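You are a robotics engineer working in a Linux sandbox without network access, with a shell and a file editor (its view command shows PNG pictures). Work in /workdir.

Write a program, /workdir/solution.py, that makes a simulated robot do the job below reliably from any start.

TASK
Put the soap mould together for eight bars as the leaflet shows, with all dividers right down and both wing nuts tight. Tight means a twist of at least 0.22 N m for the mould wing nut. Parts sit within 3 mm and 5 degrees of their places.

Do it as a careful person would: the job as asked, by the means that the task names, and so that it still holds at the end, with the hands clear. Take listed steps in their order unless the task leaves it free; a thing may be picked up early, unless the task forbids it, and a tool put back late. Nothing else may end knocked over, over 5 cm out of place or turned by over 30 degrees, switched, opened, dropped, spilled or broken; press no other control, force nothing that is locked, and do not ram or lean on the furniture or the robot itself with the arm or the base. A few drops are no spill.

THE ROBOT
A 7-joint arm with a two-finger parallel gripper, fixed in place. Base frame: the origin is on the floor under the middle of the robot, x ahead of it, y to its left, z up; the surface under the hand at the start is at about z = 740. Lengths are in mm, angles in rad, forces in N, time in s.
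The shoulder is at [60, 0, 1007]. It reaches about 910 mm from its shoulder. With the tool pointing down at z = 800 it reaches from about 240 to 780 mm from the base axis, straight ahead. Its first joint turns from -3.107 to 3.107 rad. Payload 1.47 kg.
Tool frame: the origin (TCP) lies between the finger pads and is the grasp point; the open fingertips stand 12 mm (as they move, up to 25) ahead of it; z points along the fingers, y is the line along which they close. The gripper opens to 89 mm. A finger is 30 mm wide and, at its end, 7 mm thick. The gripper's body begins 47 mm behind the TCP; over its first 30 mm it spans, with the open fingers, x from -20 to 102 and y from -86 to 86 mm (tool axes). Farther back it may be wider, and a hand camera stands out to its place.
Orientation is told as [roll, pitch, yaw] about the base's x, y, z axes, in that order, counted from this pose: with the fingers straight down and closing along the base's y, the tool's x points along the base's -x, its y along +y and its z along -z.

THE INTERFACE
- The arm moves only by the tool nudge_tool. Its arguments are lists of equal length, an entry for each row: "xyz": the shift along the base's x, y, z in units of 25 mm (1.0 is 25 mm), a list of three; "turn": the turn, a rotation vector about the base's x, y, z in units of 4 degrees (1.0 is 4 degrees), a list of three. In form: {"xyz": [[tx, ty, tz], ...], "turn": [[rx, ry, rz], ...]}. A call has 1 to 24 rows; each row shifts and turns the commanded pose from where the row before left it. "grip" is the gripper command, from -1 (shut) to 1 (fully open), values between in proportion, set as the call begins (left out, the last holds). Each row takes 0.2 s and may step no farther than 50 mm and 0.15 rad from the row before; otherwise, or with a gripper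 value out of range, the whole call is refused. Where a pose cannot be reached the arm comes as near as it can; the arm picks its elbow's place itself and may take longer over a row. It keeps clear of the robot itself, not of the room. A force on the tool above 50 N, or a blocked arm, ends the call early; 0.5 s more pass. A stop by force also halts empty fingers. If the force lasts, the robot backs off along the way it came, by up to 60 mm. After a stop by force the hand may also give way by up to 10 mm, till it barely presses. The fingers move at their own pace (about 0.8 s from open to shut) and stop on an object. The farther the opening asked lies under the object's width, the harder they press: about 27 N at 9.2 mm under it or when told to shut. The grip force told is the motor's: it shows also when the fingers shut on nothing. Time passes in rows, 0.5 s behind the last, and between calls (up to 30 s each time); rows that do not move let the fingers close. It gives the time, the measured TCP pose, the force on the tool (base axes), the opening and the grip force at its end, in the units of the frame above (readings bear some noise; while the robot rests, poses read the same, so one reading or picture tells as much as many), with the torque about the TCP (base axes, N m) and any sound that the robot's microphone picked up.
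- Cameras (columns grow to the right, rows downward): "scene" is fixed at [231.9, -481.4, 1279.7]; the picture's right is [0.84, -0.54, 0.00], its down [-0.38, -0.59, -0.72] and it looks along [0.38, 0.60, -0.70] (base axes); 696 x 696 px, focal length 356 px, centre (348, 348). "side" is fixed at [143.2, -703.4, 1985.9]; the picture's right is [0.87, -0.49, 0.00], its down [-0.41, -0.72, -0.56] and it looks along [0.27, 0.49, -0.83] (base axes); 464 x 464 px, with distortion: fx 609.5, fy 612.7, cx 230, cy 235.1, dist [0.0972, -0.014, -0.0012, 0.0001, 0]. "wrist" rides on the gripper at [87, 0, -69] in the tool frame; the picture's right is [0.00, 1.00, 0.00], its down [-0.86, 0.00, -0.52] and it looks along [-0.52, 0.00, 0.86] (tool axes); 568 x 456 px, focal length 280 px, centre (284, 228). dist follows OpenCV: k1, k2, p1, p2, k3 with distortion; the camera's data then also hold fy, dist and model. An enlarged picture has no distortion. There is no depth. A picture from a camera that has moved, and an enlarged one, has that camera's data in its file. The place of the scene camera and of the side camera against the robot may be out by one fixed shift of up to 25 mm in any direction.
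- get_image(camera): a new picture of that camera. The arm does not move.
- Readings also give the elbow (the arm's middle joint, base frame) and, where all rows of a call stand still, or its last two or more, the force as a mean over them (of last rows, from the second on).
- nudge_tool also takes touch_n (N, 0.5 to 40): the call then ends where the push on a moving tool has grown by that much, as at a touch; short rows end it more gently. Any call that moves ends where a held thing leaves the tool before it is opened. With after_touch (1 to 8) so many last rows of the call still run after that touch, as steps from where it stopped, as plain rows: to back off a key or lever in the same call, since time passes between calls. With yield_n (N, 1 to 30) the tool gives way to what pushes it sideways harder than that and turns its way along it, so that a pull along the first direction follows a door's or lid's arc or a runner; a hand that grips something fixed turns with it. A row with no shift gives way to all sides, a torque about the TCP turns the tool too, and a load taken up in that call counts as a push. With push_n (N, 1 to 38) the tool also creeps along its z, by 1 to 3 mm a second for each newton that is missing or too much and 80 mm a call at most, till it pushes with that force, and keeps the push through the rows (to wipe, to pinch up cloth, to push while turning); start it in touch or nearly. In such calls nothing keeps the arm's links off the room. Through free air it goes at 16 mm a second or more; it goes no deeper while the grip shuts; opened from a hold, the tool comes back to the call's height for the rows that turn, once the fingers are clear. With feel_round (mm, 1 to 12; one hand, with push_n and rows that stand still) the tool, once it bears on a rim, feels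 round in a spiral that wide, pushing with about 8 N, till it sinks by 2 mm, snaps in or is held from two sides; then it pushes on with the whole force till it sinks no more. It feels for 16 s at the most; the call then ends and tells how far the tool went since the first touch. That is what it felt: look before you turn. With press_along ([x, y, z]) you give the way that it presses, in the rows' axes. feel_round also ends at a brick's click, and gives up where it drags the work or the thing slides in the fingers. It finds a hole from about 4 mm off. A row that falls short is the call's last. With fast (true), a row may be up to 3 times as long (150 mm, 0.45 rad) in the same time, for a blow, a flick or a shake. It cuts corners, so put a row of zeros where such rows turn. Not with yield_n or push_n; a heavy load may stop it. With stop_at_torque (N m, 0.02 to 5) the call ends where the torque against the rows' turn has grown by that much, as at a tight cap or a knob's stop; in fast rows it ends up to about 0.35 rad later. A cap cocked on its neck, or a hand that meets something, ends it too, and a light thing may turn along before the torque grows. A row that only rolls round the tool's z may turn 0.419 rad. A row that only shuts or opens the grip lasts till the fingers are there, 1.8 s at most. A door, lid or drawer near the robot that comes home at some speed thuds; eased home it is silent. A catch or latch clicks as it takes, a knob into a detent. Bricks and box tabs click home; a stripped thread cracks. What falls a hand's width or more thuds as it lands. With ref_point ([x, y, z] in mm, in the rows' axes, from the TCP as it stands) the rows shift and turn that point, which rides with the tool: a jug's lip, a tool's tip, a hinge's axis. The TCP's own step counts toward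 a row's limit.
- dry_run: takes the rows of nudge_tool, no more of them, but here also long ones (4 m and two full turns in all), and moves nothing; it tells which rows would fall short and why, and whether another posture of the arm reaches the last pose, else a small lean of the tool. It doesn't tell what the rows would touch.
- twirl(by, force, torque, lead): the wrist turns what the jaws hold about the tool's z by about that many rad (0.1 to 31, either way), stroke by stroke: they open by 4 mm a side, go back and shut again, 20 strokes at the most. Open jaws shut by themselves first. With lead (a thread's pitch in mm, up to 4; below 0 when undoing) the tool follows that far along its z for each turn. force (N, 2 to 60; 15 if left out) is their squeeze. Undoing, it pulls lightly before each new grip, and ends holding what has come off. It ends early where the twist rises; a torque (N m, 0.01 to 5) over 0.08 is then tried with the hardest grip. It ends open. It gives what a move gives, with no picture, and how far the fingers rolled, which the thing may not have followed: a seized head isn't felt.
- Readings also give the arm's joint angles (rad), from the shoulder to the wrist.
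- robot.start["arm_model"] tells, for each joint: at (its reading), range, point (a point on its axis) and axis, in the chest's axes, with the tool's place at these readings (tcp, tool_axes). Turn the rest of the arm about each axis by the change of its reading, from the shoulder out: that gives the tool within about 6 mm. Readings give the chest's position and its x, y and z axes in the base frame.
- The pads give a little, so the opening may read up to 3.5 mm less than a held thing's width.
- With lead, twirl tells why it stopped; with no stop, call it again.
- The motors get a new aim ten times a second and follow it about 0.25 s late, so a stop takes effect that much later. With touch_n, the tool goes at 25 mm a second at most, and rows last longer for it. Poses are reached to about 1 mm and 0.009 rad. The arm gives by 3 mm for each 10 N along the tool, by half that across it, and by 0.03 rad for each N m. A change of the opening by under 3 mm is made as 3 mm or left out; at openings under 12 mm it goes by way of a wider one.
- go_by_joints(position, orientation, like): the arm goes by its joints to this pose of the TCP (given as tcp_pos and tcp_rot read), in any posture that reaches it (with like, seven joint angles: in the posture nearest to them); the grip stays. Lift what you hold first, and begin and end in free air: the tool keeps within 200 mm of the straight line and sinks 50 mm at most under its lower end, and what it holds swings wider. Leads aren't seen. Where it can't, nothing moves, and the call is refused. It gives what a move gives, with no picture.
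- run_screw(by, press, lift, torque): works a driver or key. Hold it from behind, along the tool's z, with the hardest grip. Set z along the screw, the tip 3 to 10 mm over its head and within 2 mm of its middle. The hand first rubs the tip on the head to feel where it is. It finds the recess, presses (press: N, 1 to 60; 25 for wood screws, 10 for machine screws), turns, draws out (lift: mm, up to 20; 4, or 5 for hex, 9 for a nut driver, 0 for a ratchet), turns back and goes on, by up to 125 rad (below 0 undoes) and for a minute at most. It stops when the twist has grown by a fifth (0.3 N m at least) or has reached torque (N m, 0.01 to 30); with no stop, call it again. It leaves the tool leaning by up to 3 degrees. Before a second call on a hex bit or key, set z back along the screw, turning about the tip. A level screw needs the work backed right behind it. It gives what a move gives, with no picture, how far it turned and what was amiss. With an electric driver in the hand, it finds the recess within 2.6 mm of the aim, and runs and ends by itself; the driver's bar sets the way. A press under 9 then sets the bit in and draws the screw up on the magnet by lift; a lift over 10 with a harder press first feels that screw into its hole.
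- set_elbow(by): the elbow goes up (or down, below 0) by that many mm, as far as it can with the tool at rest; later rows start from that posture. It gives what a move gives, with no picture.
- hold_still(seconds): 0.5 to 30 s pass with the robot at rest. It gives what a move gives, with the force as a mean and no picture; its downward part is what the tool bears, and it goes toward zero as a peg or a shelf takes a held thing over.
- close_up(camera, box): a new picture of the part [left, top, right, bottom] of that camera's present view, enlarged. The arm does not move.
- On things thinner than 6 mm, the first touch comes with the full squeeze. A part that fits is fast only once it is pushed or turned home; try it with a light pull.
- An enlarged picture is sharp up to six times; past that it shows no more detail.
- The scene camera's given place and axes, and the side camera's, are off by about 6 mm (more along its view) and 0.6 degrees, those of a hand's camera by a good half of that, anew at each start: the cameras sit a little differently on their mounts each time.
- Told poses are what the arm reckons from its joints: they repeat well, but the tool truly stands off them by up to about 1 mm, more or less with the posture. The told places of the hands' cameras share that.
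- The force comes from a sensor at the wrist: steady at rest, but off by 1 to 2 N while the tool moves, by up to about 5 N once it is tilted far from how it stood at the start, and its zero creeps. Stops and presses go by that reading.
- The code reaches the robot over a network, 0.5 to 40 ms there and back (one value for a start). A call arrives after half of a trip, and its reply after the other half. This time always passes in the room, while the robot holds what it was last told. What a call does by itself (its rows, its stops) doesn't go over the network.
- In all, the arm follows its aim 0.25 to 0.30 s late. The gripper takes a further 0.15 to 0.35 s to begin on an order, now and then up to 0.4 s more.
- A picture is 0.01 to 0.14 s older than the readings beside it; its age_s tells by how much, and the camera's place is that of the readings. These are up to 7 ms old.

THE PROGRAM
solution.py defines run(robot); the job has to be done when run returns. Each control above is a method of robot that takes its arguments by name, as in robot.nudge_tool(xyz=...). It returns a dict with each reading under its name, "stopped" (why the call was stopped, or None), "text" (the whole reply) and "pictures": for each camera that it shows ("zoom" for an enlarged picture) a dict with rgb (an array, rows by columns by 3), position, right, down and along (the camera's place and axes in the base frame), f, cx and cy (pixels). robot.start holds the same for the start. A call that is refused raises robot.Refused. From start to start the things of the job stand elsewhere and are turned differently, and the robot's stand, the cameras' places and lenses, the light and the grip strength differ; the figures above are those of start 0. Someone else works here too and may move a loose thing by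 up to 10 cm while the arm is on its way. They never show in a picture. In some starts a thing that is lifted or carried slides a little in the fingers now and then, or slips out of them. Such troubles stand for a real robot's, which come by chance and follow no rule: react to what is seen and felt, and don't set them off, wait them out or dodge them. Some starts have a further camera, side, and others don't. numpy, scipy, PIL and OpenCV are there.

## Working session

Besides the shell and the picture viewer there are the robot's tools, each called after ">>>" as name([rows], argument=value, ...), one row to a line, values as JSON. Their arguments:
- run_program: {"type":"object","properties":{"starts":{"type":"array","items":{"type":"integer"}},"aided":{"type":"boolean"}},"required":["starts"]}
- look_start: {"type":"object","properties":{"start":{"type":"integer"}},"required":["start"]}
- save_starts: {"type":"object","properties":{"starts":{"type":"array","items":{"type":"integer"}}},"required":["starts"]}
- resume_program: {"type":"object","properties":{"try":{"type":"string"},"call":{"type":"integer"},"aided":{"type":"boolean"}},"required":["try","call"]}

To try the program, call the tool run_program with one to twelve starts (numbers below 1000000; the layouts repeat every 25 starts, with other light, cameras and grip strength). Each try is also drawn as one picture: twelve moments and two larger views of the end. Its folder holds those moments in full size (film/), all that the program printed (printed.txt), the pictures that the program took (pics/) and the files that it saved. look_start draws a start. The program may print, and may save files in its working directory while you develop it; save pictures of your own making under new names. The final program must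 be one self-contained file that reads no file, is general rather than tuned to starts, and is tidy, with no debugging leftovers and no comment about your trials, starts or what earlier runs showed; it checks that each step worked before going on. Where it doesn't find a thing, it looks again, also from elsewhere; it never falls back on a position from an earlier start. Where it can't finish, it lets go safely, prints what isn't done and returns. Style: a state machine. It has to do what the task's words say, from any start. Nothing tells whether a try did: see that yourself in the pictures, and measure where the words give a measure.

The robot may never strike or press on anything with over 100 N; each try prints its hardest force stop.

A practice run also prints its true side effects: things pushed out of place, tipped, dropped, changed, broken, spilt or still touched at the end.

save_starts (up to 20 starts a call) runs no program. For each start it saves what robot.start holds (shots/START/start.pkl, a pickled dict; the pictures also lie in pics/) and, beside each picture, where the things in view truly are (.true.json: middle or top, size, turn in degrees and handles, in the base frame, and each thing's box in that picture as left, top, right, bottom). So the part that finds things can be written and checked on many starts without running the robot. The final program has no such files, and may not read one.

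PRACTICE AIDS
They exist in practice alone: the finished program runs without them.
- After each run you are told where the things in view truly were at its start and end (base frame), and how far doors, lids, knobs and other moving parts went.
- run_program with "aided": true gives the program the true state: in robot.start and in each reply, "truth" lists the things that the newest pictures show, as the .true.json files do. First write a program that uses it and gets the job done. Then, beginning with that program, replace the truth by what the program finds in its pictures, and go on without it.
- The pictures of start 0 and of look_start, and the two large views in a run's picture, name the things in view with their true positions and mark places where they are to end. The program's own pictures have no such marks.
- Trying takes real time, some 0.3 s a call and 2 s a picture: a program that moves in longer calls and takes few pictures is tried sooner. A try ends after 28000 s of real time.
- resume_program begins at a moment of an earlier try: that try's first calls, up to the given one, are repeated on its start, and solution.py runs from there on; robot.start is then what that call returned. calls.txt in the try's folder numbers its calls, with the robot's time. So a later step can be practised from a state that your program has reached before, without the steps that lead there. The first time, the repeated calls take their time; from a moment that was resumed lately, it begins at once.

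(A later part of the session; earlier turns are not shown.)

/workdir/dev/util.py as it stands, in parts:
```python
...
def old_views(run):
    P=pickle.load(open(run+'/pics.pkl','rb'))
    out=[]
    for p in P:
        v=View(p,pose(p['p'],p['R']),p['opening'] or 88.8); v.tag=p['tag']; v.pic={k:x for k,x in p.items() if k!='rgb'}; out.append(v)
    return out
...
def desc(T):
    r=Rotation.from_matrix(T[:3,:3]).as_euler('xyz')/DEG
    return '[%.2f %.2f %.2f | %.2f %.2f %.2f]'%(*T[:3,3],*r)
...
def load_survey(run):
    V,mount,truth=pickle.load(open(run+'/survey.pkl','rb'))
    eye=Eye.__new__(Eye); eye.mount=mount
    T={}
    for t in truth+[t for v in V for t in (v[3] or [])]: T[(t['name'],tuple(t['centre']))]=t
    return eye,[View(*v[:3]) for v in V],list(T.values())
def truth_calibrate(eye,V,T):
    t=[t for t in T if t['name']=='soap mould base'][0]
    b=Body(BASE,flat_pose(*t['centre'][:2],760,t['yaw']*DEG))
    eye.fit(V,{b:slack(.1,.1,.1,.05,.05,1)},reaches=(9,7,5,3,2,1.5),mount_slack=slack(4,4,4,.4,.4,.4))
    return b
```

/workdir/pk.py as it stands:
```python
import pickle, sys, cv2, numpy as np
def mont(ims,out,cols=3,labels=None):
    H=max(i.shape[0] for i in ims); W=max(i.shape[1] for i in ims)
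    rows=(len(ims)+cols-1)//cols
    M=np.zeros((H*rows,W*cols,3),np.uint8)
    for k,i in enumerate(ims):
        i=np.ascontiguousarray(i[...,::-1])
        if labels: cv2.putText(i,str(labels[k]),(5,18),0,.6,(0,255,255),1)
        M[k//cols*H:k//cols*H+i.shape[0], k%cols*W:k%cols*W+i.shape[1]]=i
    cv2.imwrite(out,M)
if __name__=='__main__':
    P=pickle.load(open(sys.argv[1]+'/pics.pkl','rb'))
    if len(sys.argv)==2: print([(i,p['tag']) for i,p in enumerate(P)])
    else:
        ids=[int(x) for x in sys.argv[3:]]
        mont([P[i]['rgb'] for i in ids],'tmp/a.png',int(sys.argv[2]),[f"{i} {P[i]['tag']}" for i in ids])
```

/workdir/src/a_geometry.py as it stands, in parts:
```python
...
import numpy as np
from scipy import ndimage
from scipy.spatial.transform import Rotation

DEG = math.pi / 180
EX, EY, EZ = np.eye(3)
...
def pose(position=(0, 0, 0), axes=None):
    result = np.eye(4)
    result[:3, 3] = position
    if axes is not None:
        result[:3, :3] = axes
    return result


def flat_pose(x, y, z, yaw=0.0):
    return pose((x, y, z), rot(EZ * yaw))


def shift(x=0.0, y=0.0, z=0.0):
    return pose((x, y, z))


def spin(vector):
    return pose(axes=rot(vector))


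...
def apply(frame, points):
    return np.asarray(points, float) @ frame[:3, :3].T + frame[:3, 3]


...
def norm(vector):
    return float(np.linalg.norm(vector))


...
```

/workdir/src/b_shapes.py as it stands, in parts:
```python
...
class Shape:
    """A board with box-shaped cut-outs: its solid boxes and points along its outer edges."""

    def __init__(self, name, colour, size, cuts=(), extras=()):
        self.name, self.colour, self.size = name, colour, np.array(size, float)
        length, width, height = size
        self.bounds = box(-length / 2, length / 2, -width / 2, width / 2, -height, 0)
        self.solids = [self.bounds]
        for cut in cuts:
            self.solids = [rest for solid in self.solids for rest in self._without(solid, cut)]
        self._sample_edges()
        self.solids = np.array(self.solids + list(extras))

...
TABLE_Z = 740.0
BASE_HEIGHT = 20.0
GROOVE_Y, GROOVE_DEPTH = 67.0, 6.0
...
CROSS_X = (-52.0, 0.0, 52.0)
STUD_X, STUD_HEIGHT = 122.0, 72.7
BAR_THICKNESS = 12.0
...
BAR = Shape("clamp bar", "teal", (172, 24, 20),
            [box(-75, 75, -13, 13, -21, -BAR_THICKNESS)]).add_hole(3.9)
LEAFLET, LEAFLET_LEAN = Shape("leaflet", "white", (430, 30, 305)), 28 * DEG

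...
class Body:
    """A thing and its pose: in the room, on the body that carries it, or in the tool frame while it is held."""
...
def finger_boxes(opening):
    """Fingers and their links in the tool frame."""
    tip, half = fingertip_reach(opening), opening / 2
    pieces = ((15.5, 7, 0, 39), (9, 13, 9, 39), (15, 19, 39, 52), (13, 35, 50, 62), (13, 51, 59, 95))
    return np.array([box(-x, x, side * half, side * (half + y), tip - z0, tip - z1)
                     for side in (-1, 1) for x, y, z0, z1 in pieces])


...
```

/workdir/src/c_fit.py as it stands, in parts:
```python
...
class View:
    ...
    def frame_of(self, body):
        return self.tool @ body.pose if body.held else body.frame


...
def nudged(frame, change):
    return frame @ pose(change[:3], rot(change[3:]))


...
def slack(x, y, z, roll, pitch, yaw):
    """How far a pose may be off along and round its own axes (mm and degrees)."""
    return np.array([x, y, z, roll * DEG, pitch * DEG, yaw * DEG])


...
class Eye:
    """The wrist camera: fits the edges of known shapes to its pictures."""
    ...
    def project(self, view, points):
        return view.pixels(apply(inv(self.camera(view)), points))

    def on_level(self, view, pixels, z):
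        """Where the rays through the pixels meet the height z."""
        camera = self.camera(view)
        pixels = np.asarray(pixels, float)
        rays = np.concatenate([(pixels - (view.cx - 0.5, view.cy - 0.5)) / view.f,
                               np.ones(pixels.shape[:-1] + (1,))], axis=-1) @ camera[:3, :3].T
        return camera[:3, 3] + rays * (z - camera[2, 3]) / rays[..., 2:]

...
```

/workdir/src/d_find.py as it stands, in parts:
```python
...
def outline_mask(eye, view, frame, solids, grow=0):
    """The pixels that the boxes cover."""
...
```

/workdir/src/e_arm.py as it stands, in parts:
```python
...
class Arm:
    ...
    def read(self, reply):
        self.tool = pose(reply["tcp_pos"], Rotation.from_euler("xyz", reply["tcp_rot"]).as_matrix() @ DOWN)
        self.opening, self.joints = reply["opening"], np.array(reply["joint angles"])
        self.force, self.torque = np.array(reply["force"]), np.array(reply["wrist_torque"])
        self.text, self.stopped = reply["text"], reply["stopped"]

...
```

```bash
cd /workdir && cut -c1-330 runs/007_start0/log.txt | sed -n '14,62p'; echo ...; grep -E "touch|==.*insert" runs/007_start0/log.txt | grep -v "touch_n': 6" | cut -c1-200 | cut -d' ' -f3- | sed "s/{'touch_n'://" | head -60; tail -11 runs/007_start0/log.txt
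```

```text
  #16 t23 set_e{'by': 100} p[529.4  78.3 935.5] F[ 0.1 -0.4  0.2] M[ 0.06  0.02 -0.01] o88.8 g0 
  #17 t24 nudge1 p[529.4  78.3 935.6] F[ 0.1 -0.3  0.2] M[ 0.05  0.03 -0.01] o88.8 g0 
  #19 t29 nudge24 p[529.3  78.7 935.4] F[ 0.1 -0.2  0.1] M[ 0.03  0.02 -0.01] o88.8 g0 
  #20 t31 nudge4 p[529.2  78.6 935.4] F[ 0.3 -0.1  0.1] M[ 0.03  0.05 -0.01] o88.8 g0 
  #21 t31 set_e{'by': 100} p[529.2  78.6 935.4] F[ 0.1 -0.3  0.2] M[0.05 0.02 0.  ] o88.8 g0 
  #22 t32 nudge1 p[529.2  78.6 935.4] F[ 0.1  0.  -0.1] M[0.01 0.01 0.  ] o88.8 g0 
  fit v[3, 4, 5] base 1936/1936 d[ 0.16  0.22  0.63 -0.02 -0.    0.28]
== choose 
== approach a long side
  #24 t34 nudge1{'grip': -0.37} p[529.2  78.6 935.4] F[ 0.2 -0.1  0. ] M[ 0.02  0.03 -0.01] o28.4 g0 
  #25 t39 nudge20 p[627.6 247.5 925. ] F[-0.1 -0.3  0.1] M[ 0.05 -0.02  0.  ] o28.4 g0 
  #26 t40 set_e{'by': 100} p[627.4 247.4 925.3] F[0.2 0.1 0.4] M[0.   0.04 0.  ] o28.4 g0 
  #27 t41 nudge4 p[627.3 247.7 851.3] F[0.1 0.1 0.3] M[-0.02  0.01  0.  ] o28.4 g0 
  fit v[6] long side 178/181 d[-0.25  0.75  0.1   0.01 -0.07  0.31]
== take a long side
  #29 t42 nudge2 p[627.4 246.7 831.3] F[0.3 0.  0.3] M[0.   0.05 0.  ] o28.4 g0 
  #30 t44 nudge6{'touch_n': 6} p[627.8 246.7 800.8] F[ 0.3 -0.2  0.1] M[ 0.02  0.04 -0.01] o28.4 g0 
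  #31 t45 nudge1 p[627.3 246.5 801.3] F[0.2 0.  0.1] M[-0.01  0.03 -0.01] o28.4 g0 
  #32 t46 nudge1 p[627.3 246.5 801.5] F[ 0.1 -0.2  0.1] M[0.03 0.03 0.  ] o28.4 g0 
  #33 t46 nudge1 p[627.4 247.7 800.6] F[-0.1 -0.5  0.2] M[ 0.08 -0.01  0.  ] o28.4 g0 
  #34 t47 nudge1 p[627.3 247.7 800.4] F[ 0.4 -0.3  0.4] M[ 0.04  0.07 -0.01] o28.4 g0 
  #35 t48 nudge1 p[626.6 247.  801.7] F[ 0.2 -0.1 -0.1] M[ 0.01  0.04 -0.01] o28.4 g0 
  #36 t49 nudge1{'grip': -1.0} p[626.6 247.  801.6] F[-0.2 -0.3  0.3] M[0.03 0.01 0.  ] o14.0 g27 
  #37 t51 nudge6 p[626.8 246.9 846.2] F[ 0.  -0.1 -1.2] M[ 0.01  0.02 -0.01] o14.0 g28 
== carry a long side
  #38 t53 nudge5 p[542.9 144.9 925.4] F[ 0.2  0.  -1. ] M[ 0.    0.03 -0.01] o14.0 g27 
  #39 t55 nudge5 p[542.7 145.6 834.3] F[ 0.  -0.2 -1.3] M[0.04 0.   0.  ] o14.0 g27 
  fit v[7] base 255/255 d[-0.92 -0.39 -0.41 -0.04  0.02  0.05]; long side* 101/119 d[-0.36  0.09 -1.06  0.   -0.23 -0.12]
  fit v[7] base 255/255 d[-0.01  0.02 -0.03 -0.04  0.01 -0.01]; long side* 98/118 d[-0.05  0.01 -0.02  0.   -0.01 -0.01]
== insert a long side
  #41 t56 nudge2 p[540.8 144.9 825.5] F[ 0.   0.  -1.2] M[ 0.01 -0.01  0.  ] o14.0 g27 
  fit v[8] base 228/228 d[-0.15 -0.19  0.11 -0.02 -0.01  0.06]; long side* 108/119 d[-0.02  0.01  0.1   0.    0.02 -0.02]
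  fit v[8] base 228/228 d[-0.    0.01 -0.   -0.01 -0.01  0.  ]; long side* 109/118 d[-0.07  0.01  0.03  0.    0.03  0.  ]
  #43 t58 nudge1 p[540.5 144.1 824.2] F[ 0.4 -0.3 -0.9] M[ 0.03  0.06 -0.01] o14.0 g27 
  #44 t59 nudge1 p[540.5 144.3 824.3] F[ 0.1  0.  -1. ] M[ 0.    0.01 -0.01] o14.0 g27 
  #45 t59 nudge1 p[539.6 145.1 823.9] F[ 0.1 -0.3 -0.8] M[ 0.05  0.02 -0.01] o14.0 g27 
  #46 t60 nudge1 p[539.7 145.  823.9] F[-0.1 -0.2 -0.7] M[ 0.02 -0.01 -0.01] o14.0 g27 
  #47 t62 nudge6{'touch_n': 5} p[540.6 145.  819.9] F[ 2.6 -0.8  1.5] M[-0.01  0.18  0.02] o14.0 g27 
  #48 t63 nudge3{'touch_n': 8} p[540.2 145.5 816.2] F[-1.6 -1.3  6.6] M[-0.05  0.17 -0.03] o14.0 g27 
== release a long side
  #49 t65 nudge1{'grip': -0.37} p[540.1 145.5 816.1] F[0.1 0.2 0.4] M[-0.04  0.03  0.  ] o27.6 g0 
  #50 t67 nudge5 p[539.6 145.3 863.1] F[ 0.1 -0.3  0. ] M[ 0.04  0.03 -0.01] o27.6 g0 
  fit v[9] base 315/316 d[ 0.21  0.45 -0.23 -0.03 -0.03 -0.04]
  fit v[9] base 318/319 d[-0.08 -0.04 -0.04  0.01  0.01 -0.05]; long side 171/179 d[ 0.05 -0.02  0.03  0.01 -0.01  0.13]
== choose a long side
== approach a long side
  #52 t68 nudge1{'grip': -0.37} p[539.6 145.4 862.8] F[ 0.  -0.1 -0.2] M[0. 0. 0.] o27.6 g0 
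  #53 t71 nudge14 p[409.7 454.9 925.3] F[0.5 0.  0.3] M[ 0.01  0.07 -0.01] o27.6 g0 
  #54 t72 nudge4 p[410.  454.9 855.3] F[ 0.  -0.4  0.1] M[0.05 0.   0.  ] o27.6 g0 
...
a long side
#47 t62 nudge6 5} p[540.6 145.  819.9] F[ 2.6 -0.8  1.5] M[-0.01  0.18  0.02] o14.0 g27 
#48 t63 nudge3 8} p[540.2 145.5 816.2] F[-1.6 -1.3  6.6] M[-0.05  0.17 -0.03] o14.0 g27 
a long side
#72 t92 nudge6 5} p[516.3  13.  818.1] F[ 1.  -0.3 -1.5] M[0.05 0.09 0.03] o14.0 g27 
#73 t93 nudge3 8} p[516.8  13.2 816.3] F[-0.8 -0.1  3.4] M[0.04 0.28 0.03] o14.0 g27 
a short end
#97 t121 nudge6 5} p[428.2 128.4 860.4] F[ 0.1 -0.2 -0.6] M[ 0.09  0.02 -0.01] o12.0 g26 
#98 t127 nudge24 8} p[429.2 129.  815.6] F[-1.6 -0.8  4.6] M[ 0.09  0.1  -0.01] o12.0 g27 
#99 t127 nudge1 8} p[429.2 128.9 815.5] F[-2.3 -2.7  8.8] M[0.12 0.12 0.02] o12.0 g27 
a short end
#126 t159 nudge6 5} p[641.1  90.1 860.7] F[ 0.4  0.2 -0.3] M[-0.01  0.06 -0.01] o12.0 g27 
#127 t164 nudge24 8} p[641.9  90.1 815.6] F[-1.2  0.1  4.6] M[-0.26  0.1  -0.04] o12.0 g26 
#128 t165 nudge1 8} p[641.9  90.1 815.5] F[-2.   1.   6.5] M[-0.24  0.13 -0.07] o12.0 g27 
the long divider
#150 t194 nudge6 5} p[530.3  78.6 859.5] F[ 0.1  0.2 -0.2] M[-0.03  0.02 -0.01] o4.0 g25 
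#151 t200 nudge24 8} p[530.8  78.4 814.7] F[-0.3  0.4  5.2] M[-0.03  0.18 -0.01] o4.0 g25 
#152 t200 nudge1 8} p[530.9  78.5 814.7] F[-2.3  0.3  8.7] M[-0.1   0.1  -0.02] o4.0 g24 
#158 t206 nudge6 5} p[529.5  77.7 860.1] F[ 0.3  1.7 -0.1] M[ 0.02  0.01 -0.11] o4.0 g25 
#159 t212 nudge24 8} p[530.2  77.8 814.5] F[-1.5  1.5  5.7] M[-0.03  0.01 -0.1 ] o4.0 g24 
#160 t212 nudge1 8} p[530.2  77.8 814.5] F[-2.3  0.4  9. ] M[-0.02  0.09 -0.09] o4.0 g25 
a cross divider
#185 t242 nudge6 5} p[483.8 118.3 858.2] F[ 0.2  0.4 -0.7] M[-0.05  0.03 -0.01] o4.0 g25 
#186 t248 nudge24 8} p[484.5 118.1 815.1] F[0.3 0.5 0.1] M[-0.04  0.02 -0.02] o4.0 g25 stopped in row 24: the force on the tool changed by as much as was asked; the commanded pose now lie
a cross divider
#211 t276 nudge6 5} p[534.3 108.2 861.3] F[ 0.1  0.8 -0.5] M[-0.09  0.01 -0.01] o4.0 g25 
#212 t281 nudge24 8} p[535.2 108.3 815.5] F[-1.1  0.7  3.5] M[-0.06  0.04  0.01] o4.0 g25 
#213 t282 nudge1 8} p[535.5 108.1 815.5] F[-2.4  0.9  7.4] M[ 0.2   0.01 -0.03] o4.0 g25 
a cross divider
#234 t308 nudge6 5} p[586.8  98.6 858.9] F[ 0.1  0.7 -0.6] M[-0.08  0.01  0.  ] o4.0 g25 
#235 t314 nudge24 8} p[586.8  98.8 815.6] F[-0.4  0.4  0.4] M[-0.04  0.04 -0.05] o4.0 g24 stopped in row 24: the force on the tool changed by as much as was asked; the commanded pose now 
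#241 t319 nudge6 5} p[585.7  98.5 860.4] F[ 0.1  0.5 -0.3] M[-0.03  0.01 -0.02] o4.0 g24 
#242 t325 nudge24 8} p[586.4  98.9 815.6] F[-0.8  0.9  4.5] M[0.1  0.04 0.02] o4.0 g25 
#243 t326 nudge1 8} p[586.5  98.9 815.6] F[-1.7  0.8  7.9] M[0.06 0.1  0.05] o4.0 g24 
#249 t331 nudge6 5} p[586.8  98.  860.4] F[ 0.   0.7 -0.7] M[-0.05  0.07 -0.03] o4.0 g25 
#250 t337 nudge24 8} p[587.   98.8 815.5] F[-0.6  1.4  0.6] M[ 0.01  0.04 -0.07] o4.0 g25 stopped in row 24: the force on the tool changed by as much as was asked; the commanded pose now 
#253 t341 nudge6 5} p[586.3  99.7 860.8] F[-0.4  0.3 -0.4] M[-0.04  0.   -0.03] o4.0 g25 
#254 t346 nudge24 8} p[586.9  99.8 815.4] F[-2.2  0.5  5.5] M[ 0.09  0.13 -0.09] o4.0 g25 
#255 t347 nudge1 8} p[587.   99.8 815.3] F[-4.   0.7  8.3] M[-0.09  0.11 -0.21] o4.0 g25 
a clamp bar
#280 t380 nudge6 5} p[405.   77.9 857.8] F[-0.1  0.3 -1.8] M[-0.06 -0.01 -0.01] o24.0 g27 
#281 t383 nudge11 8} p[406.   77.7 838.8] F[-1.3  0.4  3.1] M[-0.02 -0.05  0.  ] o24.0 g27 
a clamp bar
#311 t430 nudge6 5} p[650.7  56.6 861.6] F[-0.1  0.7 -0.2] M[-0.08  0.04  0.  ] o24.8 g27 stopped in row 6: the force on the tool changed by as much as was asked; the commanded pose now l
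#317 t436 nudge6 5} p[649.6  56.5 861. ] F[-0.7  0.7 -0.6] M[-0.05  0.06 -0.01] o24.8 g26 stopped in row 6: the force on the tool changed by as much as was asked; the commanded pose now l
#323 t442 nudge6 5} p[649.4  56.7 859. ] F[ 0.2  0.5 -1.7] M[-0.05  0.05 -0.01] o24.4 g27 
#324 t444 nudge11 8} p[650.2  56.6 839. ] F[0.1 0.2 2.3] M[0.01 0.08 0.05] o24.0 g27 
a long side [-0.56 0.11 0.12 | -1.47 -0.01 -0.13]
a long side [0.34 0.30 -0.25 | -0.18 0.01 0.17]
a short end [1.07 0.08 -0.04 | 0.41 -0.00 -0.00]
a short end [-1.23 -0.04 0.05 | 0.15 -0.01 0.13]
the long divider [0.09 -0.49 0.37 | 0.64 -0.00 -179.81]
a cross divider [-0.54 -0.48 0.09 | 0.11 -0.01 0.23]
a cross divider [-0.77 -0.33 0.13 | -0.00 -0.00 0.24]
a cross divider [-0.30 -0.75 0.06 | 0.07 -0.00 0.05]
a clamp bar [0.30 -0.71 -0.02 | -0.01 -0.00 0.62]
a clamp bar [-0.01 -0.31 0.00 | -0.01 0.00 -179.54]
cpu 8.728747898
```

View /workdir/runs/007_start0/film.png

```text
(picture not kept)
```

```bash
cd /workdir && sed -i 's/^BASE_HEIGHT = 20.0/BASE_HEIGHT = 21.0/; s/^STUD_X, STUD_HEIGHT = 122.0, 72.7/STUD_X, STUD_HEIGHT = 122.0, 72.0/' src/b_shapes.py && sed -i 's/,760,/,761,/' dev/hooks.py dev/util.py dev/t10.py && ls -la --time-style=full-iso runs/007_start0 | head; python3 - <<'E'
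exec(open('/workdir/dev/util.py').read())
V=old_views('runs/004_start0')
ims=[V[i].rgb.astype(np.uint8) for i in (20,21,22)]
for s in range(12):
    eye,W,T=load_survey('runs/006_start%d'%s)
    for t in T:
        if 'nut' in t['name']:
            print(s,t)
row=[]
for s in range(12):
    eye,W,T=load_survey('runs/006_start%d'%s); truth_calibrate(eye,W,T)
    for t in T:
        if 'nut' in t['name']:
            u=eye.project(W[0],np.array(t['centre'])).round().astype(int); c=np.pad(W[0].rgb,((40,40),(40,40),(0,0)))[u[1]+16:u[1]+64,u[0]+16:u[0]+64]
            row.append(cv2.resize(c.astype(np.uint8),(142,142),interpolation=cv2.INTER_CUBIC))
top=np.hstack(ims); bot=np.vstack([np.hstack(row[:12]),np.hstack(row[12:24])])
cv2.imwrite('tmp/a.png',np.vstack([top,bot])[...,::-1])
E
```

```text
total 36224
drwxr-xr-x  4 agent agent     4096 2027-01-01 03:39:20.274658603 +0000 .
drwxr-xr-x 19 agent agent     4096 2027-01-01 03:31:34.550641581 +0000 ..
-rw-r--r--  1 agent agent     7280 1970-01-01 00:00:00.000000000 +0000 calls.txt
drwxr-xr-x  2 agent agent     4096 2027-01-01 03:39:20.246658602 +0000 film
-rw-r--r--  1 agent agent  1163738 1970-01-01 00:00:00.000000000 +0000 film.png
-rw-r--r--  1 agent agent    43848 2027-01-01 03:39:09.130658196 +0000 log.txt
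drwxr-xr-x  2 agent agent     4096 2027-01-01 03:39:08.840865598 +0000 pics
-rw-r--r--  1 agent agent        0 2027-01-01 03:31:34.838077299 +0000 printed.txt
-rw-r--r--  1 agent agent    52211 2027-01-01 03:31:34.554101506 +0000 solution.py
0 {'name': 'mould wing nut', 'centre': [533.0, -462.0, 748.0], 'size': [34.0, 16.0, 19.0], 'yaw': 54.0, 'tilt': 90, 'foot_top_z': [740.0, 756.0]}
0 {'name': 'mould wing nut', 'centre': [550.0, -377.0, 748.0], 'size': [34.0, 16.0, 19.0], 'yaw': -15.0, 'tilt': 90, 'foot_top_z': [740.0, 756.0]}
1 {'name': 'mould wing nut', 'centre': [530.0, -491.0, 748.0], 'size': [34.0, 16.0, 19.0], 'yaw': 10.0, 'tilt': 90, 'foot_top_z': [740.0, 756.0]}
1 {'name': 'mould wing nut', 'centre': [477.0, -424.0, 749.0], 'size': [34.0, 16.0, 19.0], 'yaw': 20.0, 'tilt': 0, 'foot_top_z': [740.0, 759.0]}
2 {'name': 'mould wing nut', 'centre': [395.0, -508.0, 748.0], 'size': [34.0, 16.0, 19.0], 'yaw': -56.0, 'tilt': 90, 'foot_top_z': [740.0, 756.0]}
2 {'name': 'mould wing nut', 'centre': [600.0, -423.0, 748.0], 'size': [34.0, 16.0, 19.0], 'yaw': -49.0, 'tilt': 90, 'foot_top_z': [740.0, 756.0]}
3 {'name': 'mould wing nut', 'centre': [597.0, -394.0, 748.0], 'size': [34.0, 16.0, 19.0], 'yaw': -18.0, 'tilt': 90, 'foot_top_z': [740.0, 756.0]}
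3 {'name': 'mould wing nut', 'centre': [597.0, -295.0, 747.0], 'size': [34.0, 16.0, 19.0], 'yaw': -167.0, 'tilt': 90, 'foot_top_z': [735.0, 760.0]}
4 {'name': 'mould wing nut', 'centre': [439.0, -454.0, 748.0], 'size': [34.0, 16.0, 19.0], 'yaw': -69.0, 'tilt': 90, 'foot_top_z': [740.0, 756.0]}
4 {'name': 'mould wing nut', 'centre': [514.0, -486.0, 748.0], 'size': [34.0, 16.0, 19.0], 'yaw': -3.0, 'tilt': 90, 'foot_top_z': [740.0, 756.0]}
5 {'name': 'mould wing nut', 'centre': [345.0, -333.0, 748.0], 'size': [34.0, 16.0, 19.0], 'yaw': 177.0, 'tilt': 90, 'foot_top_z': [740.0, 756.0]}
5 {'name': 'mould wing nut', 'centre': [398.0, -301.0, 748.0], 'size': [34.0, 16.0, 19.0], 'yaw': 9.0, 'tilt': 90, 'foot_top_z': [740.0, 756.0]}
6 {'name': 'mould wing nut', 'centre': [441.0, -416.0, 748.0], 'size': [34.0, 16.0, 19.0], 'yaw': 148.0, 'tilt': 90, 'foot_top_z': [740.0, 756.0]}
6 {'name': 'mould wing nut', 'centre': [583.0, -480.0, 748.0], 'size': [34.0, 16.0, 19.0], 'yaw': -19.0, 'tilt': 90, 'foot_top_z': [740.0, 756.0]}
7 {'name': 'mould wing nut', 'centre': [487.0, -409.0, 748.0], 'size': [34.0, 16.0, 19.0], 'yaw': -21.0, 'tilt': 90, 'foot_top_z': [740.0, 756.0]}
7 {'name': 'mould wing nut', 'centre': [589.0, -387.0, 748.0], 'size': [34.0, 16.0, 19.0], 'yaw': 143.0, 'tilt': 90, 'foot_top_z': [740.0, 756.0]}
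8 {'name': 'mould wing nut', 'centre': [319.0, -240.0, 748.0], 'size': [34.0, 16.0, 19.0], 'yaw': -46.0, 'tilt': 90, 'foot_top_z': [740.0, 756.0]}
8 {'name': 'mould wing nut', 'centre': [731.0, -261.0, 748.0], 'size': [34.0, 16.0, 19.0], 'yaw': -88.0, 'tilt': 90, 'foot_top_z': [740.0, 756.0]}
9 {'name': 'mould wing nut', 'centre': [311.0, -374.0, 748.0], 'size': [34.0, 16.0, 19.0], 'yaw': -107.0, 'tilt': 90, 'foot_top_z': [740.0, 756.0]}
9 {'name': 'mould wing nut', 'centre': [345.0, -254.0, 748.0], 'size': [34.0, 16.0, 19.0], 'yaw': -106.0, 'tilt': 90, 'foot_top_z': [740.0, 756.0]}
10 {'name': 'mould wing nut', 'centre': [502.0, -363.0, 748.0], 'size': [34.0, 16.0, 19.0], 'yaw': 96.0, 'tilt': 90, 'foot_top_z': [740.0, 756.0]}
10 {'name': 'mould wing nut', 'centre': [684.0, -255.0, 748.0], 'size': [34.0, 16.0, 19.0], 'yaw': 130.0, 'tilt': 90, 'foot_top_z': [740.0, 756.0]}
11 {'name': 'mould wing nut', 'centre': [464.0, -431.0, 748.0], 'size': [34.0, 16.0, 19.0], 'yaw': -34.0, 'tilt': 90, 'foot_top_z': [740.0, 756.0]}
11 {'name': 'mould wing nut', 'centre': [541.0, -472.0, 749.0], 'size': [34.0, 16.0, 19.0], 'yaw': -21.0, 'tilt': 0, 'foot_top_z': [740.0, 759.0]}
```

View /workdir/tmp/a.png

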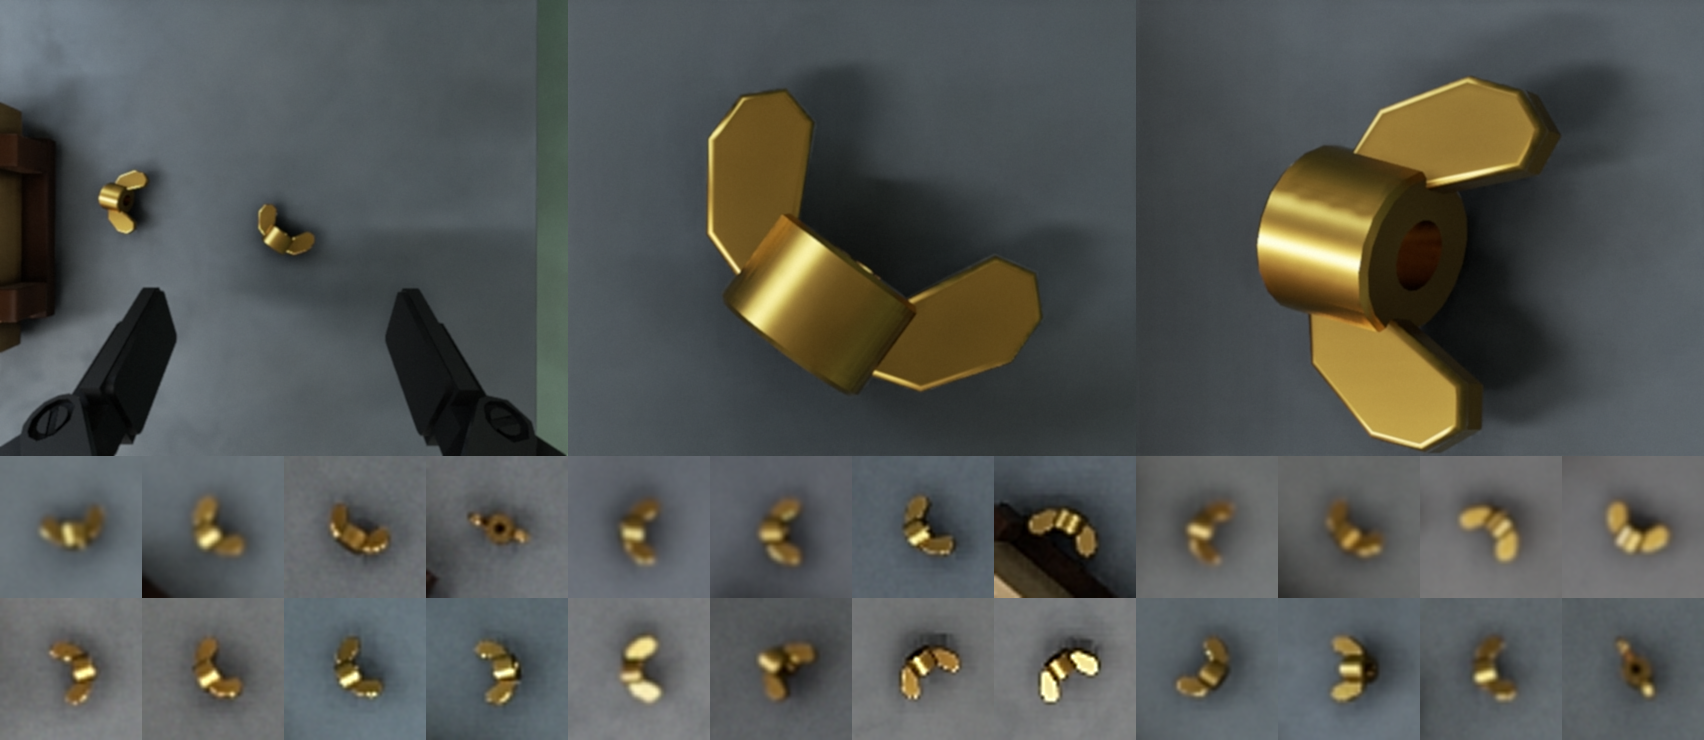

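```bash
cd /workdir && python3 - <<'E'
def sub(f,a,b,c=1):
    s=open(f).read(); assert a in s,(f,a); open(f,'w').write(s.replace(a,b) if c==0 else s.replace(a,b,c))
sub('src/b_shapes.py','size, cuts=(), extras=()):','size, cuts=(), extras=(), top=0.0):')
sub('src/b_shapes.py','width / 2, -height, 0)','width / 2, top - height, top)')
sub('src/b_shapes.py','''LEAFLET, LEAFLET_LEAN =''','''HUB_RADIUS, HUB_HEIGHT, WING_SPAN, TIP_HEIGHT = 7.8, 9.5, 34.0, 13.2
NUT = Shape("wing nut", "brass", (WING_SPAN, 2 * HUB_RADIUS, 18.6), top=18.6)
WING_OUTLINE = ((6, 2.4), (12.1, 4.1), (17, 11), (17, 15.4), (14, 18.6), (10.2, 17.6), (5.8, 9.6))
NUT_PIECES = [np.array([(HUB_RADIUS * math.cos(a), HUB_RADIUS * math.sin(a), z)
                        for a in np.arange(0, 360, 15) * DEG for z in (0, HUB_HEIGHT)])] + [
    np.array([(side * x, y, z) for x, z in WING_OUTLINE for y in (-1.4, 1.4)]) for side in (-1, 1)]
LEAFLET, LEAFLET_LEAN =''')
sub('src/a_geometry.py','from scipy import ndimage\n','from scipy import ndimage, optimize\n')
E
cat > src/d_nut.py <<'E'
# ---------------------------------------------------------------- the wing nuts in pictures

LYING = spin(EX * math.pi / 2)
NUT_MIDDLE = np.array([0, 0, NUT.size[2] / 2])


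def brass(view, grey):
    """From 0 to 1, how surely each pixel is brass; `grey` is the table's colour in this light."""
    red, green, blue = np.moveaxis(cv2.GaussianBlur(view.rgb, (0, 0), 1.0) * (grey.mean() / grey), -1, 0)
    return np.clip(((green - blue) / (red + green + blue + 30) - 0.05) / 0.05, 0, 1)


def set_down(frame, level):
    """The nut's pose, raised or lowered until it rests on the level."""
    return shift(z=level - apply(frame, np.concatenate(NUT_PIECES))[:, 2].min()) @ frame


class NutOutline:
    """Compares the outline of a nut at some pose with the brass in a few enlarged views."""
    SHRINK = 6

    def __init__(self, eye, views, grey, others):
        self.eye, self.views, self.targets, self.valid = eye, views, [], []
        for view in views:
            covered = outline_mask(eye, view, view.tool, finger_boxes(view.opening + 0.6))
            for body in others:
                if "wood" in body.shape.colour:
                    covered |= outline_mask(eye, view, body.frame, body.shape.bounds[None], 1) & ~np.any(
                        [outline_mask(eye, view, bar.frame, bar.shape.bounds[None], -1.5)
                         for bar in others if bar.shape is BAR] + [np.zeros_like(covered)], axis=0)
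            self.valid.append(np.float32(~covered))
            self.targets.append(self.coarse(brass(view, grey) * self.valid[-1]))

    def coarse(self, image):
        small = cv2.resize(image, None, fx=1 / self.SHRINK, fy=1 / self.SHRINK, interpolation=cv2.INTER_AREA)
        return cv2.GaussianBlur(small, (0, 0), 1.0)

    def drawn(self, nut):
        for view, valid in zip(self.views, self.valid):
            image = np.zeros(valid.shape, np.uint8)
            for piece in NUT_PIECES:
                pixels = self.eye.project(view, apply(view.frame_of(nut), piece)).clip(-4000, 4000)
                cv2.fillConvexPoly(image, cv2.convexHull(np.int32(np.round(16 * pixels))), 255, cv2.LINE_AA, 4)
            yield self.coarse(image * valid / 255)

    def agreement(self, nut):
        """The share that the drawn outline and the brass next to it have in common."""
        common = either = 1e-6
        for image, target in zip(self.drawn(nut), self.targets):
            target = target * cv2.dilate(np.uint8(image > 0.3), np.ones((13, 13), np.uint8))
            common, either = common + np.minimum(image, target).sum(), either + np.maximum(image, target).sum()
        return common / either * (either > 30)

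    def fit(self, nut, freedom, level=None):
        """Moves the nut onto the brass, within `freedom`; with `level` it stays at rest on that height."""
        start = nut.pose @ shift(*NUT_MIDDLE)

        def errors(change):
            nut.pose = nudged(start, change * freedom) @ shift(*-NUT_MIDDLE)
            if level is not None:
                nut.pose = set_down(nut.pose, level)
            return np.concatenate([0.5 * change] + [(image - target).ravel()
                                                    for image, target in zip(self.drawn(nut), self.targets)])

        def slopes(change):
            steps = np.diag(np.minimum(slack(0.25, 0.25, 0.25, 1.5, 1.5, 1.5) / freedom, 1))
            return np.array([(errors(change + step) - errors(change - step)) / (2 * step.sum()) for step in steps]).T

        errors(optimize.least_squares(errors, np.zeros(6), slopes, xtol=0.01, ftol=0.002, max_nfev=14).x)
        return self.agreement(nut)

    def search(self, nut, level):
        """Tries the nut lying and standing, turned every way, at the brass nearest to its last known place."""
        labels, count = ndimage.label(self.targets[0] > 0.5)
        blobs = [np.argwhere(labels == k + 1) for k in range(count)]
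        places = [self.eye.on_level(self.views[0], (blob.mean(axis=0)[::-1] + 0.5) * self.SHRINK, level + 8)
                  for blob in blobs if len(blob) > 25]
        if not places:
            return 0.0
        place = min(places, key=lambda point: norm(point - apply(nut.pose, NUT_MIDDLE)))
        trials = [Body(NUT, set_down(flat_pose(*place, yaw) @ attitude @ shift(*-NUT_MIDDLE), level))
                  for attitude, sweep in ((LYING, 360), (np.eye(4), 180)) for yaw in np.arange(0, sweep, 20) * DEG]
        trials = sorted(trials, key=self.agreement)[-3:]
        shares = [self.fit(trial, slack(4, 4, 4, 6, 12, 12), level) for trial in trials]
        nut.pose = trials[int(np.argmax(shares))].pose
        return max(shares)


E
cat > src/h_nuts.py <<'E'
E
rm src/h_nuts.py
python3 - <<'E'
exec(open('/workdir/dev/util.py').read())
V=old_views('runs/004_start0'); v=V[20]
eye=Eye(v.pic,v.tool); grey=np.median(v.rgb.reshape(-1,3),axis=0); ims=[]
for i,c in ((21,(533,-462,748)),(22,(550,-377,748))):
    t0=time.time(); o=NutOutline(eye,[V[i]],grey,[]); n=Body(NUT,pose(c)); s=o.search(n,740)
    print(s,desc(n.pose),apply(n.pose,NUT_MIDDLE),time.time()-t0)
    im=V[i].rgb.astype(np.uint8).copy()
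    for p in NUT_PIECES: cv2.polylines(im,[cv2.convexHull(np.int32(eye.project(V[i],apply(n.pose,p))))],True,(255,0,0))
    ims+=[im,np.repeat(np.uint8(255*brass(V[i],grey))[...,None],3,2)]
mont(ims,'tmp/a.png',2)
E
```

```text
0.9754333 [522.41 -456.39 747.79 | 88.64 -1.77 53.66] [ 529.9  -461.9   748.01] 0.12513160705566406
0.9510025 [549.90 -367.34 747.82 | 90.15 1.06 -14.67] [ 547.55 -376.34  747.8 ] 0.11491012573242188
```

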